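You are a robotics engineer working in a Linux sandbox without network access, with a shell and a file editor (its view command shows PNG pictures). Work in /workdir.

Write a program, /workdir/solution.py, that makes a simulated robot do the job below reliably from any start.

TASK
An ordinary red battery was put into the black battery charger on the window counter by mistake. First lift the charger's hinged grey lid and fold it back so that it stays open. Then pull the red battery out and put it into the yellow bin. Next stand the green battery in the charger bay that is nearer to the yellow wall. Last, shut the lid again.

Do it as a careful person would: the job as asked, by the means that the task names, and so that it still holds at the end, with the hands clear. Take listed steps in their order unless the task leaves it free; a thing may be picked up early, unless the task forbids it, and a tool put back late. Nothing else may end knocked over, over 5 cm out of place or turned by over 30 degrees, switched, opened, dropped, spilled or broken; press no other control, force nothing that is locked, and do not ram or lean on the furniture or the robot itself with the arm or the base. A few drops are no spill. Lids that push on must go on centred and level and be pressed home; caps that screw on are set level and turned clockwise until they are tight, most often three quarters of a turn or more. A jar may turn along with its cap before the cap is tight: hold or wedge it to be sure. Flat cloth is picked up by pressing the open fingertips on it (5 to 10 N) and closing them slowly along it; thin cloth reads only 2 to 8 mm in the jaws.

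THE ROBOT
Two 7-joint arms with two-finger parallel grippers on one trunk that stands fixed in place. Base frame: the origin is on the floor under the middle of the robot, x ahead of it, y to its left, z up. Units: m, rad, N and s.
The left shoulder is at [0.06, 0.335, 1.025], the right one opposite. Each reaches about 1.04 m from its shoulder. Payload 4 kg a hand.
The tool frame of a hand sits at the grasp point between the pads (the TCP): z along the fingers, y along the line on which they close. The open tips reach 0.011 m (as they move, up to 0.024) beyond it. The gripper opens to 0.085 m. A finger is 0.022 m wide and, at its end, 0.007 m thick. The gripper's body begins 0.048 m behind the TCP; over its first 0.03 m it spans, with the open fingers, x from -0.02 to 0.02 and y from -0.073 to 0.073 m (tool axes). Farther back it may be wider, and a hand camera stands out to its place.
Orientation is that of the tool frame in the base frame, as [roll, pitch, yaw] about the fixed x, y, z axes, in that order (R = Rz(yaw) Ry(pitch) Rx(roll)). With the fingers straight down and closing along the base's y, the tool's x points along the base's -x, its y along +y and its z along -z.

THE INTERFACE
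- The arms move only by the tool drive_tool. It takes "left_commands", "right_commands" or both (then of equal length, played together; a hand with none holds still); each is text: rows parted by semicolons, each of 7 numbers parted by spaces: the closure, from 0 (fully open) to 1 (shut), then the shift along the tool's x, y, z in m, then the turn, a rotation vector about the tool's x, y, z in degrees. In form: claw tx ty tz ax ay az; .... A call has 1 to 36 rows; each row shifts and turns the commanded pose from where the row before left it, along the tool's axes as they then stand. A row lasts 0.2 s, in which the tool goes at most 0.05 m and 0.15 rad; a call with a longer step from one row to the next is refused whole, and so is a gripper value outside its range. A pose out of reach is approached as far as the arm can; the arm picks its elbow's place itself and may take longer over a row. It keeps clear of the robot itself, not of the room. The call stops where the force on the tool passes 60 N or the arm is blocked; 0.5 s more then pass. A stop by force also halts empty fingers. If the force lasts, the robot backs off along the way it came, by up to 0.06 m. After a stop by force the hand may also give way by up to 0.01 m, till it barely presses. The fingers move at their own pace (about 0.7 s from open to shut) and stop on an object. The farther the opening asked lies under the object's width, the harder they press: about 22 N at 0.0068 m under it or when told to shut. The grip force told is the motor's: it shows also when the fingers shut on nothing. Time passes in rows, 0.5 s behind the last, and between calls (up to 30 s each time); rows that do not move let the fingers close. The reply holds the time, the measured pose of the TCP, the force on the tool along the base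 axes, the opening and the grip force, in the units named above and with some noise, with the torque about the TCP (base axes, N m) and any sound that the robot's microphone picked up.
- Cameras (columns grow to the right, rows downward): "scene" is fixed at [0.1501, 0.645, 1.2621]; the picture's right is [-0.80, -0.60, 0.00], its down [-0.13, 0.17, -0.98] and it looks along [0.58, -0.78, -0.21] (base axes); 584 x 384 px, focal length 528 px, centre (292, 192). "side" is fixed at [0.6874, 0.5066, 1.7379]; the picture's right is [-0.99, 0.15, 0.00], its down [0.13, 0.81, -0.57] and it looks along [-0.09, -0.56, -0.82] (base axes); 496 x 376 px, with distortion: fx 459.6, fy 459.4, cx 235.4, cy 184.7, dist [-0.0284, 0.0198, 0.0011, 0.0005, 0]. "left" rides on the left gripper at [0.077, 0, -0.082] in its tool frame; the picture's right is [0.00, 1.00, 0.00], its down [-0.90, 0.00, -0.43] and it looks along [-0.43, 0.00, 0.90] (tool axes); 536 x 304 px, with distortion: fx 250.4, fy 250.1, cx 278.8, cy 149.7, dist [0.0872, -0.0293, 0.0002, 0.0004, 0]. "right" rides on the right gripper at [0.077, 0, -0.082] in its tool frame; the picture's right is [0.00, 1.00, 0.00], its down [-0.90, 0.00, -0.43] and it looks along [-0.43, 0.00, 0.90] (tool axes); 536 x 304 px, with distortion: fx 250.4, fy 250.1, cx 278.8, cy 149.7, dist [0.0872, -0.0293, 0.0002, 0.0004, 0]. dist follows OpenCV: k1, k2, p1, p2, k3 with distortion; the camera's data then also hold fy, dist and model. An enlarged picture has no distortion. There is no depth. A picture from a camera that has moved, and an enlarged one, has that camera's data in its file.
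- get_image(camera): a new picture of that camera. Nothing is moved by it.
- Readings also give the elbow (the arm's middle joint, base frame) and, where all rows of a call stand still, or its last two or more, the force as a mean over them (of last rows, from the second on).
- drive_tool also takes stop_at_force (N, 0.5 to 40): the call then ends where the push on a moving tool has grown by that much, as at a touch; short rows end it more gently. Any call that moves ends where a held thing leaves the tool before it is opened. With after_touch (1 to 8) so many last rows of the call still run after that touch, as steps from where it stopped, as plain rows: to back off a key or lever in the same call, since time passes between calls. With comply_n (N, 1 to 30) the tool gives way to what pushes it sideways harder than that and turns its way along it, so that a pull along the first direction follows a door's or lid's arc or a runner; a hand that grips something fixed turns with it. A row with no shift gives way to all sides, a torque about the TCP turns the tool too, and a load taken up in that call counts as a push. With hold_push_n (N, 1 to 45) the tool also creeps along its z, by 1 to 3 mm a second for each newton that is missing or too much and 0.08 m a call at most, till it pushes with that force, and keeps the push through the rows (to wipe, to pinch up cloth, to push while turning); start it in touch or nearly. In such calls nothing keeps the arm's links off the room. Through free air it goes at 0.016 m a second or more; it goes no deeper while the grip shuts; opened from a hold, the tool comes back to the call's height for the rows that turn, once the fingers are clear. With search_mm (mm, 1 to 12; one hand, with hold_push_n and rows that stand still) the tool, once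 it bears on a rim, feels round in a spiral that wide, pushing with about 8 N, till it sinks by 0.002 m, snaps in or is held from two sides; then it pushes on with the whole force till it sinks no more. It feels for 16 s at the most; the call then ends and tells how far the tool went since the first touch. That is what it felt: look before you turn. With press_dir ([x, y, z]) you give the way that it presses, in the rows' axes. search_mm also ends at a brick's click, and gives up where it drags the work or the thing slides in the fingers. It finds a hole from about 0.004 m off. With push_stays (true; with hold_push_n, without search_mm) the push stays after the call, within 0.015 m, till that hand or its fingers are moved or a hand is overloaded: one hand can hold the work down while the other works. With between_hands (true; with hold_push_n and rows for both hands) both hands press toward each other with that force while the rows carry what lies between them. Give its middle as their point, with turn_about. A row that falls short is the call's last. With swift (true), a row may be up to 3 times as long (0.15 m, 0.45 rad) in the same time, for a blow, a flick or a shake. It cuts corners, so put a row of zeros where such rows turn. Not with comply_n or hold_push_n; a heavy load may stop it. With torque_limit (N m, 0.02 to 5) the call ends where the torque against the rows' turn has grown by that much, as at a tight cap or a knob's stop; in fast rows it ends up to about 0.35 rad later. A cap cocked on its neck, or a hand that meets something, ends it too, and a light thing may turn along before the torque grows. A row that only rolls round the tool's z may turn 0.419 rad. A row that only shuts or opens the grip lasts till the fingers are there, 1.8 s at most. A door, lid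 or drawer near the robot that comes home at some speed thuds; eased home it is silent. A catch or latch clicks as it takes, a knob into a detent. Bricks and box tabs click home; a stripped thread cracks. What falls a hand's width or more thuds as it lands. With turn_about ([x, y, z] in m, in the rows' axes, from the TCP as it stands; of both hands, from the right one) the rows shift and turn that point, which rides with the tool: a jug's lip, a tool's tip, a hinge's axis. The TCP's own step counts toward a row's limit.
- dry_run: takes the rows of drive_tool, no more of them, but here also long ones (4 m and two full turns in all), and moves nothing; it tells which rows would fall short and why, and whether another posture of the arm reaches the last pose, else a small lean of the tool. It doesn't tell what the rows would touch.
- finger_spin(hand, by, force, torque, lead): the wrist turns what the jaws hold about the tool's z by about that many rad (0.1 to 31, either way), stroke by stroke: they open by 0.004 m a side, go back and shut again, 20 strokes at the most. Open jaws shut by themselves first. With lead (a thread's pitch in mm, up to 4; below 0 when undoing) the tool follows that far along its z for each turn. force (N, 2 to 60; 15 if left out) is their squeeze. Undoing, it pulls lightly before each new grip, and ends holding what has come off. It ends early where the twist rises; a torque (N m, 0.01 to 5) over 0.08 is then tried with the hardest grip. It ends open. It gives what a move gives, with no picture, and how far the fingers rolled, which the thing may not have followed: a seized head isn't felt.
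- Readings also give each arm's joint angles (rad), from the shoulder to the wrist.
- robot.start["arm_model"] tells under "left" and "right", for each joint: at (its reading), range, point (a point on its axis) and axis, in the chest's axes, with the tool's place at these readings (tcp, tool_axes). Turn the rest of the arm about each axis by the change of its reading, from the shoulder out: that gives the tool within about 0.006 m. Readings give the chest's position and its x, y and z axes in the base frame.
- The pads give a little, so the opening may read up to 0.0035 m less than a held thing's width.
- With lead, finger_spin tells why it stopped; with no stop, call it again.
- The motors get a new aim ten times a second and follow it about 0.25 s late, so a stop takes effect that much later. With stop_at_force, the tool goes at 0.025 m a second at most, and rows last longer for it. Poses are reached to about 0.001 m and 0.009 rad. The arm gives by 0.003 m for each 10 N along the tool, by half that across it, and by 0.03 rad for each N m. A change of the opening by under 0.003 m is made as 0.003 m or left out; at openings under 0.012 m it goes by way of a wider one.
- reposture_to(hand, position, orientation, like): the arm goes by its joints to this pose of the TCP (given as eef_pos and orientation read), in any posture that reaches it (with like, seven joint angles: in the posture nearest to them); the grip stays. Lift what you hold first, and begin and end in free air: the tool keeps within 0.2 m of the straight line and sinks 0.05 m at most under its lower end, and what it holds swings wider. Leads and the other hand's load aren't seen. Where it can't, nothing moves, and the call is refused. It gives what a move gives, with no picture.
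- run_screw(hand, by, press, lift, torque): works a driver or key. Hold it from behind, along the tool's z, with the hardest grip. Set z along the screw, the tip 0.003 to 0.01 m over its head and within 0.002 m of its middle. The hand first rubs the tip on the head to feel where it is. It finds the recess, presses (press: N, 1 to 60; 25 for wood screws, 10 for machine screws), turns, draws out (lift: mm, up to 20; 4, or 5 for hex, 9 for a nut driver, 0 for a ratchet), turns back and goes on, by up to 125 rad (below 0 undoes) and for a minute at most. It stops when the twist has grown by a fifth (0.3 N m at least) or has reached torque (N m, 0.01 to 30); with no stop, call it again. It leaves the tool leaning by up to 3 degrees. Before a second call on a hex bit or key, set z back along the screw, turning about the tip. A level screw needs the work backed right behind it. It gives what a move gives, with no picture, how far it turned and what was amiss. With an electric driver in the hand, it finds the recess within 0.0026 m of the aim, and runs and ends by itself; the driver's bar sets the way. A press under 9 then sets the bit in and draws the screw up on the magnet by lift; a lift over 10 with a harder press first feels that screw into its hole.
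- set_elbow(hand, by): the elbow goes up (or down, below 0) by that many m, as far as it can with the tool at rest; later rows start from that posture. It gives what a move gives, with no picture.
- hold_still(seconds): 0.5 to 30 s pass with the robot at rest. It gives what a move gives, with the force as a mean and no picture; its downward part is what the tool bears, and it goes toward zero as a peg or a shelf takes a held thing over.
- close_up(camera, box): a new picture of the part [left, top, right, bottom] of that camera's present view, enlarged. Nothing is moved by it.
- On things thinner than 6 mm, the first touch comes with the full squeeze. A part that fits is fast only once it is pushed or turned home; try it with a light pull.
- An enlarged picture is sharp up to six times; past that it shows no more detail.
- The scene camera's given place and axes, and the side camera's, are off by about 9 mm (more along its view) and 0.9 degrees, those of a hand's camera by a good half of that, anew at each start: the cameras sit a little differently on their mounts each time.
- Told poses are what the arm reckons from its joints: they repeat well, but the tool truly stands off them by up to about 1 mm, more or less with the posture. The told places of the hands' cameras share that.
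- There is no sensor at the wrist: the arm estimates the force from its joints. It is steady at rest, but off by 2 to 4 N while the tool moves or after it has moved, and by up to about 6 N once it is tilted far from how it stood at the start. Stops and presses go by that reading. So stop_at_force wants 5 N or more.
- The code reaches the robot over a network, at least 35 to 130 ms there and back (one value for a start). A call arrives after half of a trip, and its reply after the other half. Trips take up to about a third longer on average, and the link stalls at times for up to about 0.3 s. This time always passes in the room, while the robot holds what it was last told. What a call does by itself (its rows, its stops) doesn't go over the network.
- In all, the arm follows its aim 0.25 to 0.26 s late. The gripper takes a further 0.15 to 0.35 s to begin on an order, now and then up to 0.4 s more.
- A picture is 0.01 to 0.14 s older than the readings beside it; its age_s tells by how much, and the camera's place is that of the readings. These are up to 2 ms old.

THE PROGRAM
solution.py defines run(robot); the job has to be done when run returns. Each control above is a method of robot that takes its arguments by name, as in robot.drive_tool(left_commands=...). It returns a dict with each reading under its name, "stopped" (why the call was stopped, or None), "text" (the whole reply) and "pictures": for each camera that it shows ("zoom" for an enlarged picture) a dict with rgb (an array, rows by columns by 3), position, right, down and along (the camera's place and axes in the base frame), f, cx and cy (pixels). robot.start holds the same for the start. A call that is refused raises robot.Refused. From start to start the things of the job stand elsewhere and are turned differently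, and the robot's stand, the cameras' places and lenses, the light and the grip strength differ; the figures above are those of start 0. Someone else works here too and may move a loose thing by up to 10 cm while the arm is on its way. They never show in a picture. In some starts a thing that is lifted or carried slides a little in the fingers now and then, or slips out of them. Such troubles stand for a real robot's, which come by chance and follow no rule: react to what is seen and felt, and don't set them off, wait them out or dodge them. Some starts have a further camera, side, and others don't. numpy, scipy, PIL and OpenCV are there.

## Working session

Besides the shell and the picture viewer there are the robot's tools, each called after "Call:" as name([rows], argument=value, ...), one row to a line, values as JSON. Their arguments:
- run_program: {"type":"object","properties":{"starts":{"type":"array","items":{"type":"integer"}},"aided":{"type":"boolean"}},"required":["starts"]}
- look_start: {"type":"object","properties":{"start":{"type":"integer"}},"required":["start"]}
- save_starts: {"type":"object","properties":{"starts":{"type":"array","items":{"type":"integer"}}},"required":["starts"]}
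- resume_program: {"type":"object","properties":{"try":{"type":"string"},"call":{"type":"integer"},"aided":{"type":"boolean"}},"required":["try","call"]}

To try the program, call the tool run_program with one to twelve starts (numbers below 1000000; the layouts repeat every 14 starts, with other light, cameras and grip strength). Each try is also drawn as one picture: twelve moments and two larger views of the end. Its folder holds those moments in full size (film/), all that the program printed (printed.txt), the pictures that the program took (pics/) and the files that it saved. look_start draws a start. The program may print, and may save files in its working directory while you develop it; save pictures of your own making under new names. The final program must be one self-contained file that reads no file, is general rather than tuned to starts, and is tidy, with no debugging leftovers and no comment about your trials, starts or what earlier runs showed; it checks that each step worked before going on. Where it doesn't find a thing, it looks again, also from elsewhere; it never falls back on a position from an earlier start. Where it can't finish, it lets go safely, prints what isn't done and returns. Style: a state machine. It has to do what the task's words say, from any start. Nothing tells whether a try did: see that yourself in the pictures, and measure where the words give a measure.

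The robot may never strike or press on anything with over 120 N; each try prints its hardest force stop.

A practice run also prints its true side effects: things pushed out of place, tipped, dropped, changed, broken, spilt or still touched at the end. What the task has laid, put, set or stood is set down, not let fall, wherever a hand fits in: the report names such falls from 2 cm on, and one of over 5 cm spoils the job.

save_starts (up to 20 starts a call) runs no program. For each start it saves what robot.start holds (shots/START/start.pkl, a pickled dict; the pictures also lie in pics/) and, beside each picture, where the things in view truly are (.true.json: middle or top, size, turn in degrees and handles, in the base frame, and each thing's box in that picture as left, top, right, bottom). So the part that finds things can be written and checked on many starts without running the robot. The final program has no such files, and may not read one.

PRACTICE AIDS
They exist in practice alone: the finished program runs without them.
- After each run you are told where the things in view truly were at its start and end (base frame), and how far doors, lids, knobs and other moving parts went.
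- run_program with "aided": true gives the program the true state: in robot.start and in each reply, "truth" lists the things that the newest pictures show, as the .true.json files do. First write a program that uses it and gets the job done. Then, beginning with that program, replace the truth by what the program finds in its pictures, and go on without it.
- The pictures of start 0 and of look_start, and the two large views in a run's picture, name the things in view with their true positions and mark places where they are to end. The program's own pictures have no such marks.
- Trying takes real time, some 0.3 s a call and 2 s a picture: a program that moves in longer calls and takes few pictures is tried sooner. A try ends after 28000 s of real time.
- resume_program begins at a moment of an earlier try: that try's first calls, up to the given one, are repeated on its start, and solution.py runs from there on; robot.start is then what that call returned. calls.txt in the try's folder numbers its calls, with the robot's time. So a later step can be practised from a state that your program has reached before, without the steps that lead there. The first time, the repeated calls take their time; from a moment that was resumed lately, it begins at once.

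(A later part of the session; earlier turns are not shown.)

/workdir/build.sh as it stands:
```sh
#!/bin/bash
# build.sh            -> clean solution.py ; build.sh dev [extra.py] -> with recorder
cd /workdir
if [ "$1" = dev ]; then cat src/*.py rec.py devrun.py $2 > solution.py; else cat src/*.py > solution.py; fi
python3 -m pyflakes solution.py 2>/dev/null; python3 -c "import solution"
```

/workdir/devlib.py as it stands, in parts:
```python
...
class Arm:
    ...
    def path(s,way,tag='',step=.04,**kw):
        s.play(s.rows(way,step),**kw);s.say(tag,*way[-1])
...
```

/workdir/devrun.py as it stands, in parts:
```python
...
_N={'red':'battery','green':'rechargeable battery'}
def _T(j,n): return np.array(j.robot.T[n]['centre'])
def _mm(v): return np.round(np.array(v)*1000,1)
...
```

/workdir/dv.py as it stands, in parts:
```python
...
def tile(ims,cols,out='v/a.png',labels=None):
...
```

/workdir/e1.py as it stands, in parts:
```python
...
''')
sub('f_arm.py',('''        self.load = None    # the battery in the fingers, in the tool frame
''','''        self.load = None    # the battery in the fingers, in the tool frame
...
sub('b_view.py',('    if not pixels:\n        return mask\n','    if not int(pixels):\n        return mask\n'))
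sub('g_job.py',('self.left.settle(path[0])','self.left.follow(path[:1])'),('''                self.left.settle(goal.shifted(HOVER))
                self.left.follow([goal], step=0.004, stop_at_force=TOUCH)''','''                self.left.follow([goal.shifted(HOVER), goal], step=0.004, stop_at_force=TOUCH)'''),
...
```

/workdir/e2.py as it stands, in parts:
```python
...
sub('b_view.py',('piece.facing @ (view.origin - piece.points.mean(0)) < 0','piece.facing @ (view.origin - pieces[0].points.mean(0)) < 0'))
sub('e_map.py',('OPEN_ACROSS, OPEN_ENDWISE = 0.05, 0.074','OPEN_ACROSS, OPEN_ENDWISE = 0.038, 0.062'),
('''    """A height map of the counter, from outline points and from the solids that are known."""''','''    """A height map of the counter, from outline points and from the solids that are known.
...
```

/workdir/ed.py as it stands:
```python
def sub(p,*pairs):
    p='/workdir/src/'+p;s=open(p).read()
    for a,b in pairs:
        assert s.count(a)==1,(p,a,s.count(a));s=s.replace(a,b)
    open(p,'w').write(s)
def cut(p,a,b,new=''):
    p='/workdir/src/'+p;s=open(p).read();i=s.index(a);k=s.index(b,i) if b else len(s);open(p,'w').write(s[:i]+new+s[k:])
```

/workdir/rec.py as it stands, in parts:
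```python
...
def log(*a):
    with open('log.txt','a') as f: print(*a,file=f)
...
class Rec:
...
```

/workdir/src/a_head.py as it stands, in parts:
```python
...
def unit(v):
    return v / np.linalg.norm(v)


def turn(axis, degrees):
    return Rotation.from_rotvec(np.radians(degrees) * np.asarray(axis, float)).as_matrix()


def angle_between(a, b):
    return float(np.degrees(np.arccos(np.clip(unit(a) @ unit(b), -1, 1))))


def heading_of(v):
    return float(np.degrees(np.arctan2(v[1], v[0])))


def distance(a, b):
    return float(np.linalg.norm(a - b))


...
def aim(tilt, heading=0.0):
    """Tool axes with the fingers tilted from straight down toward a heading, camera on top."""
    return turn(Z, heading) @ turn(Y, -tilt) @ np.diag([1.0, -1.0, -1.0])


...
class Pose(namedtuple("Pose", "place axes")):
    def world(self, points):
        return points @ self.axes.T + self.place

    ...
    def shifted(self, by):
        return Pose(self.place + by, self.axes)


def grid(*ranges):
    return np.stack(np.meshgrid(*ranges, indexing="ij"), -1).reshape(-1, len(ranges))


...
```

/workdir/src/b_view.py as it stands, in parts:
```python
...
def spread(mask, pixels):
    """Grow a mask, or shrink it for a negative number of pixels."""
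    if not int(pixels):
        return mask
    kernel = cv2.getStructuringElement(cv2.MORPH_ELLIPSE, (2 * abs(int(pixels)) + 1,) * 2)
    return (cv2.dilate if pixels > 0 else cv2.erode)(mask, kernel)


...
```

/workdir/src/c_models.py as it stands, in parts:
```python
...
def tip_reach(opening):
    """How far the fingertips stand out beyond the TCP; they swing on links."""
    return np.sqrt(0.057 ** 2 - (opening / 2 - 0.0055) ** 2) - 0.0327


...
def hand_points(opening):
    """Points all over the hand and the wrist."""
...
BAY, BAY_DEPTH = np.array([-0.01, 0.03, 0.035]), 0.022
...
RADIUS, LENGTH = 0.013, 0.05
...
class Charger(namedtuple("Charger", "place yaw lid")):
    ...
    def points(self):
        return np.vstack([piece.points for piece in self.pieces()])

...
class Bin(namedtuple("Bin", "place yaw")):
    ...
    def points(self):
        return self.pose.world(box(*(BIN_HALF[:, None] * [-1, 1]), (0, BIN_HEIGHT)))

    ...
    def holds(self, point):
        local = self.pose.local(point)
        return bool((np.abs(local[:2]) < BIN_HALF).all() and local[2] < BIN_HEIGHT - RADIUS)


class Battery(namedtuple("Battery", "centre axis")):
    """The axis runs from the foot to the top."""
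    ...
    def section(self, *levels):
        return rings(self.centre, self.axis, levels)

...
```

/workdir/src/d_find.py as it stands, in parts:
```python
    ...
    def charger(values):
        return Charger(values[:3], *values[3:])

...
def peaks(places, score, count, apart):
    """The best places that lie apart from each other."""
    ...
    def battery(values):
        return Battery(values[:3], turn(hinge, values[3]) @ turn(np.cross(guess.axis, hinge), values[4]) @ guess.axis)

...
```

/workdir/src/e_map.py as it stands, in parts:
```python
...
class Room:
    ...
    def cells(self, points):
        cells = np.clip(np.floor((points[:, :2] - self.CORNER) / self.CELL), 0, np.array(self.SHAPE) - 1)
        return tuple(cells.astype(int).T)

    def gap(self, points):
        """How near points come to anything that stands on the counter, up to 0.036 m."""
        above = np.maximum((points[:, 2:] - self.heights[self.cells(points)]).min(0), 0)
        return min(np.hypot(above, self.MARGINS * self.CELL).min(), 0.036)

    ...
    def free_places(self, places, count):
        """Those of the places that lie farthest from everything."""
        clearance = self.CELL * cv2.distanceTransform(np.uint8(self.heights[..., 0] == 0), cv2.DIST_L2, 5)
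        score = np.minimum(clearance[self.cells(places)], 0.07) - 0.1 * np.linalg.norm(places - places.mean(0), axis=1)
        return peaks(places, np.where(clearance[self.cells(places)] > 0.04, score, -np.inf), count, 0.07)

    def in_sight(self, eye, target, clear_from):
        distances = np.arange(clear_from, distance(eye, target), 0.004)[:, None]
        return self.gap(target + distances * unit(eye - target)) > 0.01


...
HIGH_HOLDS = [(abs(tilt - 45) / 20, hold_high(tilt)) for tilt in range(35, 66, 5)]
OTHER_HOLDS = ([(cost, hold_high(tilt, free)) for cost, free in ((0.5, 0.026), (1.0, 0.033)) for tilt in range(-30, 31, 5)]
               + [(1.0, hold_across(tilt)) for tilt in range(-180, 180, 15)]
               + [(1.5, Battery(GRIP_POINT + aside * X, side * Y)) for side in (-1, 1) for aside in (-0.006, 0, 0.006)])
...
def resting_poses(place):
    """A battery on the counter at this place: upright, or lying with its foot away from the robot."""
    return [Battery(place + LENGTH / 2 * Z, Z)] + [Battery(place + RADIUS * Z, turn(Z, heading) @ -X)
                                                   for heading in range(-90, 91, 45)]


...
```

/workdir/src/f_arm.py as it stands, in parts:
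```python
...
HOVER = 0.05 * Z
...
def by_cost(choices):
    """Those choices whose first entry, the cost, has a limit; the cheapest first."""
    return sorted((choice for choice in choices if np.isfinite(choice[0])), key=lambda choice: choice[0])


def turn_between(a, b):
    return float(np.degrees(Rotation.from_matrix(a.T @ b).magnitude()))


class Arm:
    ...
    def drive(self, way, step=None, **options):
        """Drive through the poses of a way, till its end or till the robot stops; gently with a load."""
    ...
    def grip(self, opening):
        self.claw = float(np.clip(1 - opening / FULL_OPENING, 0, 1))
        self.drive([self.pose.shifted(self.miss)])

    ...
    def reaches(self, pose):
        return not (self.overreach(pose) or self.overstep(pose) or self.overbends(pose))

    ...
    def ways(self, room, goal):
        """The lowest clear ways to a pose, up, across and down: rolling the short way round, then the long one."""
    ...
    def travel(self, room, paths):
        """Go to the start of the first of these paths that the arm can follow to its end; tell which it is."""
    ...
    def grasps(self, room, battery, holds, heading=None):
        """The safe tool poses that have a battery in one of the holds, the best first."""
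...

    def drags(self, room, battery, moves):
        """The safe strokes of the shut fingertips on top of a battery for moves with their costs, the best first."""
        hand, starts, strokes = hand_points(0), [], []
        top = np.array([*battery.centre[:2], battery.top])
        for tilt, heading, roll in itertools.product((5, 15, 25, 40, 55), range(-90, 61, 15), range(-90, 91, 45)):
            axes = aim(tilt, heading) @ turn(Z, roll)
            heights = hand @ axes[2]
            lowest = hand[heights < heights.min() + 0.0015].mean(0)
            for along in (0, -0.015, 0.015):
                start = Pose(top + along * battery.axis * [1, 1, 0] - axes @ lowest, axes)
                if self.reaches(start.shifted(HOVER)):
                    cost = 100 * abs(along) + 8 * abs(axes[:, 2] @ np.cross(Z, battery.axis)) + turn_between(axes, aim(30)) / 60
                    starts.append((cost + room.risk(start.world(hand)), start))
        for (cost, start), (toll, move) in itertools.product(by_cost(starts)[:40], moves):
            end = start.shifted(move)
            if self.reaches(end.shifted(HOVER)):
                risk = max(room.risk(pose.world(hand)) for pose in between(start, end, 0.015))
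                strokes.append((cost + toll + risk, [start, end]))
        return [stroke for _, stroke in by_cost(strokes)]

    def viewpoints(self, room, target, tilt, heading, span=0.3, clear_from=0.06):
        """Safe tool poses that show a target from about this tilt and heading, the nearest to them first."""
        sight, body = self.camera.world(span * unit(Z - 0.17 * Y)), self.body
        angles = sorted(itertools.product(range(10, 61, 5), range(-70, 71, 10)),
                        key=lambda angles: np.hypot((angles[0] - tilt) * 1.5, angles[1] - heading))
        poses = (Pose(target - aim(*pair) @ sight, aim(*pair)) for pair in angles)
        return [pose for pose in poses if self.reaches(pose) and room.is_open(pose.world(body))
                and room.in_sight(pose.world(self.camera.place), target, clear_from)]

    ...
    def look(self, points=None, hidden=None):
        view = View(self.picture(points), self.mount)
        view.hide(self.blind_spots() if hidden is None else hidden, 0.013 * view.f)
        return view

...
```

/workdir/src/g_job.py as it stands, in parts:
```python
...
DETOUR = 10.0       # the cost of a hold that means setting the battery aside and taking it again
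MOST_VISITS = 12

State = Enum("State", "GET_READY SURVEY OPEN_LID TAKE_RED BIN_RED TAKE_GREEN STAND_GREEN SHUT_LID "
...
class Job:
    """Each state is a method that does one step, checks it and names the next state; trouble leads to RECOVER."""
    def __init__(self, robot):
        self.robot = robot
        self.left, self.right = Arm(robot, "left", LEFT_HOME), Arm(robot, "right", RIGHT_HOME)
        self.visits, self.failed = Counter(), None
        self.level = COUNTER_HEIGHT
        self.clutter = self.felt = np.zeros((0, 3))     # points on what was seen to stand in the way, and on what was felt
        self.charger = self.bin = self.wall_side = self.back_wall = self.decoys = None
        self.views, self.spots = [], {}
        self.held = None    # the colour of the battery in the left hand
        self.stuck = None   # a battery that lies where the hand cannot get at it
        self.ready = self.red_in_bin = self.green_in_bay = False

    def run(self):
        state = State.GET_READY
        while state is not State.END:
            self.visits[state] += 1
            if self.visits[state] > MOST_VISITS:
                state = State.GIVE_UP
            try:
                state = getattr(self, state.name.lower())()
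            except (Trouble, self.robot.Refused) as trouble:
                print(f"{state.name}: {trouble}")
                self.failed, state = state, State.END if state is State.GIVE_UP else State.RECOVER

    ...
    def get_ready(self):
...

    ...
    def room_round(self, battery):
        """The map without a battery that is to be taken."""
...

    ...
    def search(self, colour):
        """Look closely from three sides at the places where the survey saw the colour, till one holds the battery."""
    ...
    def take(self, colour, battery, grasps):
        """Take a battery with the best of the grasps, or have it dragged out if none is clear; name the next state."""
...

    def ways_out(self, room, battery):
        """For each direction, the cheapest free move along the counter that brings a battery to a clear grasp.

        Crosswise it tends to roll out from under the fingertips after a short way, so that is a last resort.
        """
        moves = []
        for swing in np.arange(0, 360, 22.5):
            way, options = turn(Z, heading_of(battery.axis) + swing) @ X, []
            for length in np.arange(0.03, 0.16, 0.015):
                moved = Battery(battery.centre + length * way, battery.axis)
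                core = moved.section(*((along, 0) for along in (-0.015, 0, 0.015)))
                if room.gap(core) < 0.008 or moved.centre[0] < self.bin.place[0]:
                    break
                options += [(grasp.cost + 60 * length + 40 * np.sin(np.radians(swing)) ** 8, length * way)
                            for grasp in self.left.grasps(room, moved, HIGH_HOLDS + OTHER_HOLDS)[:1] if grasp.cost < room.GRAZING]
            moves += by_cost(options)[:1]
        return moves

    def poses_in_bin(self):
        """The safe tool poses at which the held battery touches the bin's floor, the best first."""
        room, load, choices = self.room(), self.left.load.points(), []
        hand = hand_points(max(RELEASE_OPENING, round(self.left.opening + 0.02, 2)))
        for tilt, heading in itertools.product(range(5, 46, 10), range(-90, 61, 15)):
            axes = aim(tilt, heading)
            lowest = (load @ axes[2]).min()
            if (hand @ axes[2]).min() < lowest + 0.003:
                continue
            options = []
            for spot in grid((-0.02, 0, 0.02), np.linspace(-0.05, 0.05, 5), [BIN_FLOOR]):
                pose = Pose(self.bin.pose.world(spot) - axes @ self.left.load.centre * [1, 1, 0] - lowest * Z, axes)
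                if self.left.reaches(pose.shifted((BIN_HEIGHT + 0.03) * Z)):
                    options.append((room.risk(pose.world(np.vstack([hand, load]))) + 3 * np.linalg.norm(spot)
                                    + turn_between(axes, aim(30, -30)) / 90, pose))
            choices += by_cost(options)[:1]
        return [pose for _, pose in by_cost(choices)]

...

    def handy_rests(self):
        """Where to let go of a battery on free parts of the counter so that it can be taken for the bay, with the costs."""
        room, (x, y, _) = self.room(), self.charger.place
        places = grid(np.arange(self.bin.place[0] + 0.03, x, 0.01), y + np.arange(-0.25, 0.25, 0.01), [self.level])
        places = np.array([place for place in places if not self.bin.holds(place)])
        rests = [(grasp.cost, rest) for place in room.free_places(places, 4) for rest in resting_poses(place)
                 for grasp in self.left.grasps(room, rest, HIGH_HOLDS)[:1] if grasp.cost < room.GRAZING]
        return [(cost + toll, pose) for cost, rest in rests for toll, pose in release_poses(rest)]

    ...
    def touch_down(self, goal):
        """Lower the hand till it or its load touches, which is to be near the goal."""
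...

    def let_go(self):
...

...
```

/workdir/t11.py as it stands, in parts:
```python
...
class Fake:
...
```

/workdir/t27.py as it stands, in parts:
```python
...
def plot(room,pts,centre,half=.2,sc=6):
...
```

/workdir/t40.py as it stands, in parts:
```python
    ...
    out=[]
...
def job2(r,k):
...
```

```bash
cd /workdir && cat t52.py | head -30; python3 t52.py 2>&1 | head -40; cat x_drag.py | head -40; grep -n "" runs/020_start130/calls.txt | sed -n '58,64p;100,118p' | cut -c1-140
```

```text
import re,glob,numpy as np
# every drag: angle to the axis, length asked, length achieved
for r in sorted(glob.glob('runs/01[3-9]_*')+glob.glob('runs/02*')):
    last=None;drag=None;prev=None
    for l in open(r+'/log.txt'):
        m=re.match(r'   battery (\w+) \(array\(\[([^]]*)\]\), array\(\[([^]]*)\]',l)
        if m:
            c,a=np.array(m[2].split(','),float),np.array(m[3].split(','),float)
            if drag is not None and last is not None:
                mv=drag[0][:2];ang=np.degrees(np.arccos(min(abs(mv@last[1][:2])/np.linalg.norm(mv),1)))
                print(f'{r[5:8]}_{r[14:]} ang{ang:.0f} ask{np.linalg.norm(mv)*100:.1f} got{(c-last[0])[:2]@mv/np.linalg.norm(mv)*100:.1f} Fz{drag[1]} t{drag[2]}',end=' | ')
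            last=c,a;drag=None
        m=re.match(r'[\d.]+ dragout l \[([^]]*)\] t(\d+) .*F\[([^]]*)\]',l)
        if m:
            p=np.array(m[1].split(),float)
            if "'stop_at_force': 15" in l: drag=(p-prev,m[3].split(', ')[2],m[2])
            prev=p
        if 'INDUCED' in l or 'slipped' in l: drag=None
015_42 ang47 ask2.9 got3.0 Fz4.6 t5 | 015_42 ang25 ask3.0 got2.9 Fz4.7 t15 | 015_42 ang0 ask3.0 got3.1 Fz4.1 t40 | 015_42 ang0 ask4.5 got3.9 Fz4.1 t25 | 015_42 ang22 ask3.0 got3.1 Fz3.9 t55 | 015_43 ang90 ask3.0 got3.7 Fz1.5 t25 | 015_52 ang45 ask3.0 got3.2 Fz3.5 t25 | 015_52 ang1 ask7.3 got7.4 Fz7.1 t41 | 016_56 ang22 ask6.0 got6.0 Fz1.2 t25 | 016_56 ang67 ask2.9 got0.5 Fz-0.1 t25 | 016_56 ang90 ask3.0 got0.7 Fz-2.2 t25 | 016_56 ang68 ask3.0 got0.7 Fz-0.9 t25 | 016_56 ang67 ask3.0 got0.7 Fz-1.9 t15 | 016_56 ang68 ask2.9 got2.3 Fz3.2 t15 | 016_56 ang23 ask3.0 got3.0 Fz3.0 t15 | 016_56 ang0 ask3.0 got2.8 Fz2.8 t15 | 016_56 ang0 ask3.0 got3.0 Fz2.6 t15 | 016_56 ang0 ask3.0 got2.7 Fz3.2 t15 | 016_66 ang68 ask4.5 got0.3 Fz-0.4 t15 | 016_66 ang67 ask4.4 got0.5 Fz-0.4 t15 | 016_66 ang23 ask15.0 got14.6 Fz6.6 t5 | 016_66 ang0 ask3.0 got2.8 Fz5.0 t5 | 017_70 ang22 ask6.1 got5.9 Fz3.5 t15 | 017_70 ang44 ask3.1 got3.1 Fz3.4 t41 | 017_70 ang21 ask3.0 got3.0 Fz1.4 t41 | 017_70 ang23 ask9.0 got9.0 Fz6.7 t41 | Traceback (most recent call last):
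  File "/workdir/t52.py", line 5, in <module>
    for l in open(r+'/log.txt'):
             ~~~~^^^^^^^^^^^^^^
FileNotFoundError: [Errno 2] No such file or directory: 'runs/018_start35/log.txt'

def run(robot):
    j=Job(Rec(robot));j.get_ready();j.survey();L=j.left
    b=j.search('green');room=j.room_round(b)
    j.take('green',b,L.grasps(room,b,HIGH_HOLDS)[:4])
    room=j.room();place=np.array([.69,.1,j.level])
    g=L.grasps(room,Battery(place+RADIUS*Z,-X),[(0,L.load)])
    L.travel(room,[[g[0].pose.shifted(HOVER),g[0].pose]]);j.put_down(g[0].pose)
    at=place+RADIUS*Z
    def see(at):
        j.spots['green']=[at];return j.search('green')
    # name, direction from axis, tilt, heading from axis, roll, opening, mode
    for name,dirn,tilt,hd,roll,op,mode in [('axial across',180,30,-75,0,0,'drag'),('axial rolled90',0,40,0,90,0,'drag'),
            ('axial corner',180,30,-45,45,0,'drag'),('cradle side',90,30,0,0,.014,'drag'),('cradle diag',-45,30,0,0,.014,'drag'),('diag shut',135,30,0,0,0,'drag'),
            ('sweep end',0,30,0,0,0,'sweep'),('sweep end back',180,40,0,0,0,'sweep'),('sweep side',-90,30,0,0,0,'sweep'),('sweep diag',135,30,0,0,0,'sweep'),('sweep side back',90,40,-90,0,0,'sweep')]:
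        b=see(at);j.robot.tag='x';h=heading_of(b.axis if b.axis@unit(np.array([1,-.4,0]))>0 else -b.axis);way=turn(Z,h+dirn)@X
        axes=aim(tilt,h+hd)@turn(Z,roll);hand=hand_points(round(op,2));L.grip(op)
        z=hand@axes[2];low=hand[z<z.min()+.0015].mean(0)
        if mode=='drag':
            s=Pose(np.array([*(b.centre-axes@low)[:2],j.level+.026-z.min()]),axes)
        else:
            s=Pose(np.array([*(b.centre-axes@low-(.06 if 'back' in name else .045)*way)[:2],j.level+.018-z.min()]),axes)
        try:
            L.travel(room,[[s.shifted(HOVER),s]])
            if mode=='drag':
                L.follow([s.shifted(.005*Z)]);L.drive([s.shifted(-.008*Z)],step=.002,stop_at_force=TOUCH)
                log('   touch at',_mm(L.pose.place-s.place),L.reading['left_force'])
                L.drive([L.pose.shifted(.05*way)],step=.005,hold_push_n=7,press_dir=(-axes[2]).tolist())
            else:
                L.creep(s);L.drive([s.shifted(.08*way)],step=.005,stop_at_force=8)
            log('   end at',_mm(L.pose.place-s.place),L.reading['left_force'])
            L.drive([L.pose.shifted(HOVER)],step=.005)
        except Trouble as e: log('!!',e)
        L.travel(room,[[p] for p in L.viewpoints(room,at,45,0)]);L.look();at=_T(j,_N['green']);d=at-b.centre
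        log('RESULT',name,'along',_mm(d@way),'aside',_mm(d@np.cross(Z,way)),'h',round(h),j.robot.T[_N['green']])
58:58 68.9 s dry_run
59:59 71.0 s drive_tool
60:60 71.1 s close_up
61:61 71.3 s dry_run
62:62 72.1 s drive_tool
63:63 72.2 s close_up
64:64 72.4 s close_up
100:100 109.0 s dry_run
101:101 110.5 s drive_tool
102:102 110.5 s get_image
103:103 110.6 s dry_run
104:104 112.0 s drive_tool
105:105 112.1 s get_image
106:106 112.2 s dry_run
107:107 113.7 s drive_tool
108:108 113.8 s get_image
109:109 113.9 s dry_run
110:110 115.2 s drive_tool
111:111 115.3 s get_image
112:112 115.4 s dry_run
113:113 116.8 s drive_tool
114:114 116.9 s get_image
115:115 117.0 s dry_run
116:116 118.4 s drive_tool
117:117 118.5 s get_image
118:118 118.6 s dry_run
```

```bash
cd /workdir && python3 - <<'EOF'
from ed import *
sub('e_map.py',('''    def in_sight(self''','''    def way_lengths(self, goals):
        """For each cell, how far it is along the free counter to the nearest of some places."""
        free, reached = np.uint8(self.heights[..., 2] == 0), np.zeros(self.SHAPE, np.uint8)
        reached[self.cells(goals)] = 1
        lengths = np.zeros(self.SHAPE)
        for _ in range(80):
            reached = spread(reached, 2) & free
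            lengths += 2 * self.CELL * (reached == 0)
        return lengths

    def in_sight(self'''),
('''        return peaks(places, np.where(clearance[self.cells(places)] > 0.04, score, -np.inf), count, 0.07)''',
'''        return np.reshape(peaks(places, np.where(clearance[self.cells(places)] > 0.04, score, -np.inf), count, 0.07), (-1, 3))'''))
cut('f_arm.py','    def drags(','    def viewpoints','''    def presses(self, room, battery):
        """The safe poses of the shut fingertips on top of a battery, with their costs, the best first."""
        hand, top, found = hand_points(0), np.array([*battery.centre[:2], battery.top]), []
        for tilt, heading, roll in itertools.product((5, 15, 25, 40, *range(50, 71, 5)), range(-90, 61, 10), range(-90, 91, 15)):
            axes = aim(tilt, heading) @ turn(Z, roll)
            heights = hand @ axes[2]
            lowest = hand[heights < heights.min() + 0.0015].mean(0)
            for along in (0, -0.015, 0.015):
                pose = Pose(top + along * battery.axis * [1, 1, 0] - axes @ lowest, axes)
                if lowest[2] > tip_reach(0) - 0.006 and self.reaches(pose.shifted(HOVER)):
                    cost = 100 * abs(along) + 8 * abs(axes[:, 2] @ np.cross(Z, battery.axis)) + turn_between(axes, aim(30)) / 60
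                    found.append((cost + room.risk(pose.world(hand)), pose))
        return by_cost(found)

    def drags(self, room, battery, lines):
        """The safe strokes, the best first, that drag a battery along one of the lines: rows of moves with their costs."""
        hand, strokes = hand_points(0), []
        for cost, start in self.presses(room, battery)[:60]:
            options = []
            for line in lines:
                risk = 0
                for toll, move in line:
                    end = start.shifted(move)
                    risk = max(risk, room.risk(end.world(hand)) if self.reaches(end.shifted(HOVER)) else np.inf)
                    options.append((cost + toll + risk, [start, end]))
            strokes += by_cost(options)[:1]
        return [stroke for _, stroke in by_cost(strokes)]

''')
cut('g_job.py','    def ways_out(','    def poses_in_bin','''    def ways_out(self, room, battery):
        """Lines of free moves along the counter, with costs: best to a clear grasp, else at least nearer to the open.

        Dragged crosswise, a lying battery rolls out from under the fingertips, so it may have to tack.
        """
        lengths, lines = room.way_lengths(self.free_places(room)), []
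        for swing in np.arange(0, 360, 22.5):
            way, line = turn(Z, heading_of(battery.axis) + swing) @ X, []
            slant = abs(np.cross(way, battery.axis)[2])
            for length in np.arange(0.015, 0.16, 0.015) if slant < 0.8 else ():
                moved = Battery(battery.centre + length * way, battery.axis)
                core = moved.section(*((along, 0) for along in (-0.015, 0, 0.015)))
                if room.gap(core) < 0.008 or moved.centre[0] < self.bin.place[0]:
                    break
                cost = min((grasp.cost for grasp in self.left.grasps(room, moved, HIGH_HOLDS + OTHER_HOLDS)), default=np.inf)
                if cost >= room.GRAZING or length < 0.02:
                    before, after = lengths[room.cells(np.array([battery.centre, moved.centre]))]
                    cost = 80 - 500 * min(before - after, 0.1) if after < before else np.inf
                line.append((cost + (60 + 80 * slant) * length, length * way))
            lines.append(line)
        return lines

''')
sub('g_job.py',('''    def handy_rests(self):
        """Where to let go of a battery on free parts of the counter so that it can be taken for the bay, with the costs."""
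        room, (x, y, _) = self.room(), self.charger.place
        places = grid(np.arange(self.bin.place[0] + 0.03, x, 0.01), y + np.arange(-0.25, 0.25, 0.01), [self.level])
        places = np.array([place for place in places if not self.bin.holds(place)])
        rests = [(grasp.cost, rest) for place in room.free_places(places, 4) for rest in resting_poses(place)
''','''    def free_places(self, room):
        """The most open places on the counter in front of the charger."""
        x, y, _ = self.charger.place
        places = grid(np.arange(self.bin.place[0] + 0.03, x, 0.01), y + np.arange(-0.25, 0.25, 0.01), [self.level])
        return room.free_places(np.array([place for place in places if not self.bin.holds(place)]), 4)

    def handy_rests(self):
        """Where to let go of a battery on free parts of the counter so that it can be taken for the bay, with the costs."""
        room = self.room()
        rests = [(grasp.cost, rest) for place in self.free_places(room) for rest in resting_poses(place)
'''))
EOF
cat > t65.py <<'EOF'
from t40 import *
def sim(j,room,b,ims=None,verbose=True):
    pts=[];n=0
    for n in range(9):
        pts.append((b.points(),(0,160,0)));t=time.time()
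        g=[x for x in j.left.grasps(room,b,HIGH_HOLDS+OTHER_HOLDS) if x.cost<25]
        if g: res=f'ok{n}';break
        st=j.left.drags(room,b,j.ways_out(room,b))
        j.left.reading=dict(Fake.start,left_opening=0.);r2=j.room(BAY_DEPTH,extra=[b.points()])
        k=next((k for k,(s,e) in enumerate(st[:12]) if next(j.left.ways(r2,s.shifted(HOVER)),None)),None)
        if k is None: res=f'STUCK{n}({len(st)})';break
        s,e=st[k];mv=e.place-s.place
        if verbose: print(n,b.centre[:2].round(3),'k',k,len(st),th(s.axes),'move',mv[:2].round(3),'ang',round(angle_between(mv,b.axis)),'risk',round(room.risk(s.world(hand_points(0))),1),round(room.risk(e.world(hand_points(0))),1),round(time.time()-t,1),'s')
        b=Battery(b.centre+mv,b.axis)
    else: res='LOOP'
    if ims is not None: ims.append(plot(room,pts,j.charger.place+[0,.1,0],.2,4))
    return res
if __name__=='__main__':
    r='runs/020_start130';j=job2(r,2);j.left.leftmost=.12+.41-.08;ims=[]
    b=Battery(np.array([.988,.186,.893]),unit(np.array([.28,.96,0])));room=j.room_round(b)
    print(sim(j,room,b,ims))
    print(sim(j,room,Battery(np.array([.994,.271,.893]),Y),ims))
    tile(ims,2)
EOF
timeout 550 python3 t65.py 2>&1 | head -40
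```

```text
0 [0.988 0.186] k 0 5 (65, -40, 0.9) move [-0.007  0.013] ang 45 risk 9.6 39.9 1.8 s
1 [0.981 0.199] k 1 27 (55, -30, 0.8) move [-0.029  0.053] ang 45 risk 9.6 39.9 2.4 s
2 [0.952 0.252] k 0 53 (40, 0, 0.2) move [-0.066 -0.036] ang 135 risk 2.1 1.5 2.8 s
3 [0.886 0.216] k 0 60 (40, 0, 0.2) move [-0.014  0.026] ang 45 risk 1.5 0.3 2.2 s
4 [0.872 0.242] k 0 60 (40, 20, 0.2) move [-0.053 -0.029] ang 135 risk 0.0 1.2 2.4 s
5 [0.819 0.213] k 0 60 (25, 30, 0.2) move [-0.022  0.039] ang 45 risk 0.9 0.2 2.5 s
ok6
0 [0.994 0.271] k 0 60 (50, 0, 0.0) move [-0.021 -0.021] ang 135 risk 8.3 7.1 1.8 s
1 [0.973 0.25 ] k 0 60 (50, -20, 0.0) move [-0.021 -0.021] ang 135 risk 2.7 3.3 2.6 s
2 [0.952 0.229] k 0 60 (50, -10, 0.0) move [-0.021  0.021] ang 45 risk 2.1 1.1 3.0 s
3 [0.93 0.25] k 0 60 (40, 0, 0.0) move [-0.032 -0.032] ang 135 risk 0.8 0.6 3.0 s
4 [0.899 0.218] k 0 60 (40, -10, 0.3) move [-0.032  0.032] ang 45 risk 0.9 0.9 2.2 s
5 [0.867 0.25 ] k 0 60 (25, 0, 0.1) move [-0.032 -0.032] ang 135 risk 0.5 0.5 2.1 s
6 [0.835 0.218] k 0 60 (25, 20, 0.3) move [-0.042  0.042] ang 45 risk 0.7 0.6 2.3 s
ok7
```

```bash
cd /workdir && python3 - <<'EOF'
from ed import *
sub('g_job.py',('MOST_VISITS = 12\n','MOST_VISITS, MOST_TROUBLES = 24, 7      # in any one state\n'),
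('self.visits, self.failed = Counter(), None','self.visits, self.troubles, self.failed = Counter(), Counter(), None'),
('if self.visits[state] > MOST_VISITS:','if self.visits[state] > MOST_VISITS or self.troubles[state] >= MOST_TROUBLES:'),
('''                self.failed, state = state,''','''                self.troubles[state] += 1
                self.failed, state = state,'''))
EOF
./build.sh dev && echo ok
```

```text
ok
```

Call:
run_program(starts=[130], aided=true)

```text
start 130: the program ran to its end; ended at 195 s after 143 calls; force stops 0; side effects: none; picture: runs/021_start130/film.png
truly, at the start (base frame, m): battery charger lid middle [0.853, 0.12, 0.973], turned to -0.0 degrees (shut 0.0, open 100.0); battery middle [0.838, 0.15, 0.94], turned 0.0 degrees; parts bin middle [0.584, -0.139, 0.925], turned 9.0 degrees; rechargeable battery middle [0.649, 0.126, 0.905], turned 46.0 degrees; battery charger first bay top [0.838, 0.15, 0.915], turned -90.0 degrees; light bulb middle [0.618, 0.26, 0.945], turned -90.0 degrees; light bulb middle [0.618, 0.35, 0.945], turned -90.0 degrees; hard disk middle [0.598, -0.4, 0.965], turned -90.0 degrees
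truly, at the end (base frame, m): battery charger lid middle [0.853, 0.12, 0.973], turned to -0.0 degrees (shut 0.0, open 100.0); battery middle [0.59, -0.142, 0.897], turned 69.0 degrees; parts bin middle [0.584, -0.139, 0.925], turned 9.0 degrees; rechargeable battery middle [0.837, 0.15, 0.94], turned 36.0 degrees; battery charger first bay top [0.838, 0.15, 0.915], turned -90.0 degrees; light bulb middle [0.618, 0.35, 0.945], turned -90.0 degrees; light bulb middle [0.618, 0.26, 0.945], turned -90.0 degrees; light bulb middle [0.618, 0.44, 0.945], turned -90.0 degrees; hard disk middle [0.598, -0.4, 0.965], turned -90.0 degrees; bulb rack middle [0.618, 0.35, 0.897], turned -90.0 degrees; disk stand middle [0.598, -0.4, 0.911], turned -90.0 degrees; cable pack middle [0.418, 0.734, 1.343], turned 0.0 degrees
truly, parts that move: battery charger lid turns from 0 (shut) to 100 (open) degrees: -0 at the start, -0 to 100 on the way, -0 at the end; bulb tester test switch turns from -28 (shut) to 28 (open) degrees: -28 at the start, -28 to -28 on the way, -28 at the end; camera head turns from -90 (shut) to 90 (open) degrees: -0 at the start, -0 to -0 on the way, -0 at the end; camera recorder left key slides from 0 (shut) to 3 (open) mm: -0 at the start, -0 to -0 on the way, -0 at the end; window counter first drawer slides from 0 (shut) to 335 (open) mm: 0 at the start, 0 to 0 on the way, 0 at the end; window counter second drawer slides from 0 (shut) to 335 (open) mm: 0 at the start, 0 to 0 on the way, 0 at the end; camera recorder right key slides from 0 (shut) to 3 (open) mm: -0 at the start, -0 to -0 on the way, -0 at the end; camera recorder record key slides from 0 (shut) to 3 (open) mm: -0 at the start, -0 to -0 on the way, -0 at the end
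Done: the red battery is in the bin, the green one in the charger, and the lid is shut.
```

```bash
cd /workdir && cat > x_resume.py <<'EOF'

def run(robot):
    R=Rec(robot);st=dict(robot.start);st['pictures']={c:R.get_image(camera=c)['pictures'][c] for c in('left','right')};R.start=st
    j=Job(R);f=j.survey
    def survey():
        first=j.decoys is None;r=f()
        if first and 'battery' in R.T:
            t=_T(j,'battery');near=[d for d in j.decoys if distance(d,t)<.04];j.decoys=[d for d in j.decoys if distance(d,t)>=.04];j.spots['red']=near+j.spots['red'];log('   near',near,t)
        return r
    j.survey=survey;j.run()
EOF
./build.sh dev x_resume.py && sed -n 76,86p runs/020_start130/calls.txt
```

```text
76 85.7 s dry_run
77 86.4 s drive_tool
78 86.5 s dry_run
79 90.6 s drive_tool
80 97.8 s reposture_to
81 99.7 s drive_tool
82 99.7 s dry_run
83 101.1 s drive_tool
84 101.2 s get_image
85 101.3 s dry_run
86 102.7 s drive_tool
```

Call:
resume_program(try="020_start130", call=80, aided=true)

```text
start 130: the program ran to its end; ended at 2338 s after 1770 calls; force stops 0; side effects: none; picture: runs/022_start130/film.png
truly, at the start (base frame, m): battery charger lid middle [0.853, 0.12, 0.973], turned to -0.0 degrees (shut 0.0, open 100.0); battery middle [0.838, 0.15, 0.94], turned 0.0 degrees; parts bin middle [0.584, -0.139, 0.925], turned 9.0 degrees; rechargeable battery middle [0.649, 0.126, 0.905], turned 46.0 degrees; battery charger first bay top [0.838, 0.15, 0.915], turned -90.0 degrees; light bulb middle [0.618, 0.26, 0.945], turned -90.0 degrees; light bulb middle [0.618, 0.35, 0.945], turned -90.0 degrees; hard disk middle [0.598, -0.4, 0.965], turned -90.0 degrees
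truly, at the end (base frame, m): battery charger lid middle [0.85, 0.122, 0.973], turned to -0.0 degrees (shut 0.0, open 100.0); battery middle [0.599, -0.133, 0.897], turned 165.0 degrees; parts bin middle [0.584, -0.139, 0.925], turned 9.0 degrees; rechargeable battery middle [0.834, 0.15, 0.94], turned 39.0 degrees; battery charger first bay top [0.834, 0.151, 0.915], turned -88.0 degrees; light bulb middle [0.618, 0.35, 0.945], turned -90.0 degrees; light bulb middle [0.618, 0.26, 0.945], turned -90.0 degrees; light bulb middle [0.618, 0.44, 0.945], turned -90.0 degrees; hard disk middle [0.598, -0.4, 0.965], turned -90.0 degrees; bulb rack middle [0.618, 0.35, 0.897], turned -90.0 degrees; disk stand middle [0.598, -0.4, 0.911], turned -90.0 degrees; cable pack middle [0.418, 0.734, 1.343], turned 0.0 degrees
truly, parts that move: battery charger lid turns from 0 (shut) to 100 (open) degrees: -0 at the start, -0 to 100 on the way, -0 at the end; bulb tester test switch turns from -28 (shut) to 28 (open) degrees: -28 at the start, -28 to -28 on the way, -28 at the end; camera head turns from -90 (shut) to 90 (open) degrees: -0 at the start, -0 to -0 on the way, -0 at the end; camera recorder left key slides from 0 (shut) to 3 (open) mm: -0 at the start, -0 to -0 on the way, -0 at the end; window counter first drawer slides from 0 (shut) to 335 (open) mm: 0 at the start, 0 to 0 on the way, 0 at the end; window counter second drawer slides from 0 (shut) to 335 (open) mm: 0 at the start, 0 to 0 on the way, 0 at the end; camera recorder right key slides from 0 (shut) to 3 (open) mm: -0 at the start, -0 to -0 on the way, -0 at the end; camera recorder record key slides from 0 (shut) to 3 (open) mm: -0 at the start, -0 to -0 on the way, -0 at the end
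DRAG_OUT: the hand met something too early
DRAG_OUT: the hand met something too early
Done: the red battery is in the bin, the green one in the charger, and the lid is shut.
```

```bash
cd /workdir && sed -i "s/glob.glob('runs\/01\[3-9\]_\*')+glob.glob('runs\/02\*')/glob.glob(sys.argv[1])/; s/import re,glob/import sys,re,glob/" t52.py && python3 t52.py 'runs/022*' | tr '|' '\n' | cut -c8- | head -30; grep -E "battery red \(" runs/022_start130/log.txt | sed -E 's/array//g; s/[()]//g; s/  +/ /g' | cut -c14-110 | head -30; grep -B6 "!! drag_out" runs/022_start130/log.txt | grep -v "dry\|!! touch" | sed -E 's/ e\[[^]]*\]//' | cut -c1-250 | head -20
```

```text
 ang45 ask1.5 got0.9 Fz-1.8 t65 
0 ang51 ask1.4 got0.5 Fz1.2 t55 
0 ang44 ask1.5 got0.6 Fz-1.0 t60 
0 ang50 ask5.2 got1.7 Fz3.0 t54 
0 ang45 ask4.5 got0.7 Fz0.0 t50 
0 ang45 ask4.5 got1.7 Fz-1.2 t50 
0 ang45 ask4.5 got0.3 Fz-0.8 t50 
0 ang45 ask4.6 got0.5 Fz-1.0 t50 
0 ang45 ask3.1 got0.4 Fz-1.2 t51 
0 ang45 ask6.0 got0.2 Fz0.4 t50 
0 ang44 ask4.5 got0.2 Fz-2.2 t50 
0 ang44 ask3.1 got0.6 Fz-0.3 t50 
0 ang43 ask1.5 got-0.3 Fz-2.5 t55 
0 ang44 ask1.5 got0.5 Fz-0.4 t60 
0 ang46 ask4.5 got2.2 Fz-1.0 t50 
0 ang22 ask4.6 got4.5 Fz1.5 t50 

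[0.9876, 0.1847, 0.893 ], [ 0.34, 0.94, -0. ] [-0.4, -0.3, 0. ], 90
[0.9884, 0.1948, 0.893 ], [ 0.29, 0.96, -0. ] [-0.6, -0.2, 0. ], 90
[0.9894, 0.1952, 0.893 ], [0.27, 0.96, 0. ] [0.4, 0.2, 0. ], 90
[0.9884, 0.2006, 0.893 ], [ 0.28, 0.96, -0. ] [-0.6, 0.6, 0. ], 90
[0.9882, 0.201 , 0.893 ], [ 0.3 , 0.95, -0. ] [-0.8, 1. , 0. ], 90
[0.9887, 0.2076, 0.893 ], [ 0.29, 0.96, -0. ] [-0.3, 0.6, 0. ], 90
[0.9811, 0.2224, 0.893 ], [ 0.32, 0.95, -0. ] [0.1, 0.4, 0. ], 90
[0.9774, 0.2142, 0.893 ], [ 0.33, 0.94, -0. ] [-0.6, 0.2, 0. ], 90
[0.9772, 0.2333, 0.893 ], [ 0.36, 0.93, -0. ] [0.2, 0.3, 0. ], 90
[0.9754, 0.2297, 0.893 ], [ 0.36, 0.93, -0. ] [0.4, 0.7, 0. ], 90
[0.9715, 0.225 , 0.893 ], [0.36, 0.93, 0. ] [-1.5, 1. , 0. ], 90
[0.9847, 0.2354, 0.893 ], [ 0.37, 0.93, -0. ] [-0.3, 0.4, 0. ], 90
[0.984 , 0.2308, 0.893 ], [0.36, 0.93, 0. ] [-1. , -0.2, 0. ], 90
[0.985 , 0.2233, 0.893 ], [ 0.35, 0.94, -0. ] [-1. , 0.3, 0. ], 90
[0.9873, 0.2313, 0.893 ], [ 0.36, 0.93, -0. ] [0.3, 0.3, 0. ], 90
[0.9936, 0.2251, 0.893 ], [-0.06, 1. , -0. ] [-0.4, 0.1, 0. ], 90
[0.9937, 0.2184, 0.893 ], [-0.06, 1. , 0. ] [-0.3, 0.4, 0. ], 90
[0.9798, 0.2358, 0.893 ], [-0., 1., 0.] [-0.2, -0.2, 0. ], 90
[0.964 , 0.2784, 0.893 ], [-0.01, 1. , 0. ] [-1. , 0.4, 0. ], 90
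284.8 dragout l [0.9829 0.2219 0.9785] t55 h-30 F[-6.6, 4.8, 0.4] o0.0 g33.4 q[-0.2  1.3 -0.9  0.4  0.4  0.7 -0.5]   
      err [-1.5  1.  -0.8] [-0.   0.2 -0.2]
286.3 dragout l [0.9829 0.2223 0.9693] t55 h-30 F[-3.4, 4.5, -2.7] o0.0 g33.8 q[-0.2  1.3 -0.9  0.4  0.4  0.7 -0.5]  {'stop_at_force': 6.0} ["stopped in row 4 (left hand): the force on the tool changed by as much as was asked; the commanded pose now 
      err [-1.5  1.4 28. ] [ 0.1  0.3 -0.2]
287.6 dragout l [0.9828 0.2225 0.9686] t55 h-29 F[-4.4, 4.7, -0.9] o0.0 g33.7 q[-0.2  1.3 -0.9  0.5  0.4  0.7 -0.5]  {'stop_at_force': 6.0} ["stopped in row 3 (left hand): the force on the tool changed by as much as was asked; the commanded pose now 
      err [-1.6  1.6 27.3] [ 0.4 -0.1  0.3]
!! drag_out the hand met something too early
--
505.9 dragout l [0.9822 0.2242 0.9779] t55 h-20 F[-2.4, 3.2, -1.6] o0.0 g21.3 q[-2.9 -1.3 -1.7  0.6 -2.   1.  -0.2]   
      err [-0.2 -0.9 -1.4] [-0.1  0.  -0.3]
507.2 dragout l [0.9821 0.2253 0.9741] t55 h-20 F[-2.9, 5.7, -2.3] o0.0 g22.0 q[-2.9 -1.3 -1.7  0.6 -2.   1.  -0.1]  {'stop_at_force': 6.0} ["stopped in row 4 (left hand): the force on the tool changed by as much as was asked; the commanded pose now 
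      err [-0.3  0.2 32.8] [-0.1 -0.3 -0.2]
508.7 dragout l [0.982  0.2259 0.9718] t55 h-20 F[-0.7, 4.9, 0.1] o0.0 g22.3 q[-2.9 -1.3 -1.8  0.7 -2.   1.  -0.1]  {'stop_at_force': 6.0} ["stopped in row 4 (left hand): the force on the tool changed by as much as was asked; the commanded pose now l
      err [-0.4  0.8 30.5] [-0.1 -0.3 -0.2]
!! drag_out the hand met something too early
```

```bash
cd /workdir && grep -h RESULT runs/013_start4/log.txt runs/014_start4/log.txt | cut -c1-70; cat > x_drag2.py <<'EOF'

def run(robot):
    j=Job(Rec(robot));j.get_ready();j.survey();L=j.left
    b=j.search('green');room=j.room_round(b)
    j.take('green',b,L.grasps(room,b,HIGH_HOLDS)[:4])
    room=j.room();place=np.array([.70,.09,j.level])
    g=by_cost([x for a in (Y,-Y,unit(np.array([-.3,1,0])),unit(np.array([-.5,1,0])),unit(np.array([-.3,-1,0]))) for x in L.grasps(room,Battery(place+RADIUS*Z,a),[(0,L.load)])])
    k=L.travel(room,[[x.pose.shifted(HOVER),x.pose] for x in g]);j.touch_down(g[k].pose);j.let_go()
    at=place+RADIUS*Z;hand=hand_points(0);L.grip(0)
    def see(at):
        j.spots['green']=[at];return j.search('green')
    for tilt,hd,roll,gain in [(50,0,0,0),(50,0,0,.004),(50,0,0,.008),(55,0,90,0),(55,0,90,.006),(50,0,45,.006),(25,-60,0,.008),(15,0,0,.008),(60,-30,0,.005)]:
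      for _ in range(2):
        b=see(at);j.robot.tag='x';cross=np.cross(Z,b.axis);cross*=np.sign(cross[0]);way=-cross if b.centre[0]>.675 else cross
        axes=aim(tilt,heading_of(cross)+hd)@turn(Z,roll)
        z=hand@axes[2];low=hand[z<z.min()+.0015].mean(0)
        s=Pose(np.array([*b.centre[:2],b.top])-axes@low,axes)
        try:
            L.travel(room,[[s.shifted(HOVER),s]]);j.touch_down(s)
            p=L.pose.shifted(-.0015*Z);L.drive([p]);f0=L.reading['left_force']
            if gain:
                legs=int(round(.048/gain));path=[]
                for n in range(legs):
                    sg=(-1)**n
                    path+=[p.shifted(sg*a*b.axis+(n+c)*gain*way) for a,c in((-.012,0),(-.007,0),(.007,1),(.012,1))]
                path.append(p.shifted(legs*gain*way))
            else: path=[p.shifted(.048*way)]
            L.drive(path,step=.0051,stop_at_force=15);f1=L.reading['left_force'];st=bool(L.reading['stopped'])
            L.drive([L.pose.shifted(HOVER)],step=.005)
        except Trouble as e: log('!!',e);continue
        L.travel(room,[[q] for q in L.viewpoints(room,at,45,0)]);L.look();at=_T(j,_N['green']);d=at-b.centre
        log('RESULT',tilt,hd,roll,gain,'toward' if way[0]<0 else 'away','got',_mm(d@way),'axial',_mm(d@b.axis),'h',round(heading_of(cross)),'touch',_mm(p.place[2]-s.place[2]),f0,f1,st)
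EOF
./build.sh dev x_drag2.py && echo ok
```

```text
RESULT axial pull along 47.3 aside -1.3 h -1 {'name': 'rechargeable ba
RESULT axial push along 49.1 aside 0.1 h -1 {'name': 'rechargeable bat
RESULT axial across along 89.4 aside -10.7 h 0 {'name': 'rechargeable 
RESULT axial rolled90 along 49.7 aside -1.0 h -28 {'name': 'rechargeab
RESULT axial corner along 46.7 aside -1.2 h -28 {'name': 'rechargeable
RESULT cradle side along 47.4 aside 0.3 h -28 {'name': 'rechargeable b
RESULT cradle diag along 49.7 aside -0.4 h -28 {'name': 'rechargeable 
RESULT diag shut along 48.5 aside 0.1 h -29 {'name': 'rechargeable bat
RESULT sweep end along 71.3 aside -1.2 h -29 {'name': 'rechargeable ba
RESULT sweep end back along 51.2 aside -0.1 h -29 {'name': 'rechargeab
RESULT sweep side along 50.5 aside 3.8 h -29 {'name': 'rechargeable ba
RESULT sweep diag along 37.7 aside -16.2 h -18 {'name': 'rechargeable 
RESULT sweep side back along 29.7 aside -0.8 h -31 {'name': 'rechargea
ok
```

Call:
run_program(starts=[4], aided=true)

```text
start 4: the program ran to its end; ended at 673 s after 435 calls; force stops 0; side effects: none; picture: runs/023_start4/film.png
truly, at the start (base frame, m): battery charger lid middle [0.853, 0.12, 0.973], turned to -0.0 degrees (shut 0.0, open 100.0); battery middle [0.838, 0.15, 0.94], turned 0.0 degrees; parts bin middle [0.584, -0.139, 0.925], turned 9.0 degrees; rechargeable battery middle [0.649, 0.126, 0.905], turned 46.0 degrees; battery charger first bay top [0.838, 0.15, 0.915], turned -90.0 degrees; light bulb middle [0.618, 0.26, 0.945], turned -90.0 degrees; light bulb middle [0.618, 0.35, 0.945], turned -90.0 degrees; hard disk middle [0.598, -0.4, 0.965], turned -90.0 degrees
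truly, at the end (base frame, m): battery charger lid middle [0.853, 0.12, 0.973], turned to -0.0 degrees (shut 0.0, open 100.0); battery middle [0.838, 0.15, 0.94], turned 0.0 degrees; parts bin middle [0.584, -0.139, 0.925], turned 9.0 degrees; rechargeable battery middle [0.707, 0.058, 0.893], turned 174.0 degrees; battery charger first bay top [0.838, 0.15, 0.915], turned -90.0 degrees; light bulb middle [0.618, 0.26, 0.945], turned -90.0 degrees; light bulb middle [0.618, 0.35, 0.945], turned -90.0 degrees; bulb rack middle [0.618, 0.35, 0.897], turned -90.0 degrees; hard disk middle [0.598, -0.4, 0.965], turned -90.0 degrees; charging pad middle [0.808, -0.1, 0.888], turned -90.0 degrees; battery charger middle [0.848, 0.12, 0.924], turned -90.0 degrees; light bulb middle [0.618, 0.44, 0.945], turned -90.0 degrees; disk stand middle [0.598, -0.4, 0.911], turned -90.0 degrees; window counter first drawer middle [0.697, 0.275, 0.741], slid to 0.0 (shut 0.0, open 0.335); bulb tester test switch middle [0.824, 0.345, 0.948], turned to -28.0 degrees (shut -28.0, open 28.0); window counter second drawer middle [0.697, -0.195, 0.741], slid to 0.0 (shut 0.0, open 0.335)
truly, parts that move: battery charger lid turns from 0 (shut) to 100 (open) degrees: -0 at the start, -0 to -0 on the way, -0 at the end; bulb tester test switch turns from -28 (shut) to 28 (open) degrees: -28 at the start, -28 to -28 on the way, -28 at the end; camera head turns from -90 (shut) to 90 (open) degrees: -0 at the start, -0 to -0 on the way, -0 at the end; camera recorder left key slides from 0 (shut) to 3 (open) mm: -0 at the start, -0 to -0 on the way, -0 at the end; camera recorder right key slides from 0 (shut) to 3 (open) mm: -0 at the start, -0 to -0 on the way, -0 at the end; camera recorder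 record key slides from 0 (shut) to 3 (open) mm: -0 at the start, -0 to -0 on the way, -0 at the end; window counter second drawer slides from 0 (shut) to 335 (open) mm: 0 at the start, 0 to 0 on the way, 0 at the end; window counter first drawer slides from 0 (shut) to 335 (open) mm: 0 at the start, 0 to 0 on the way, 0 at the end
```

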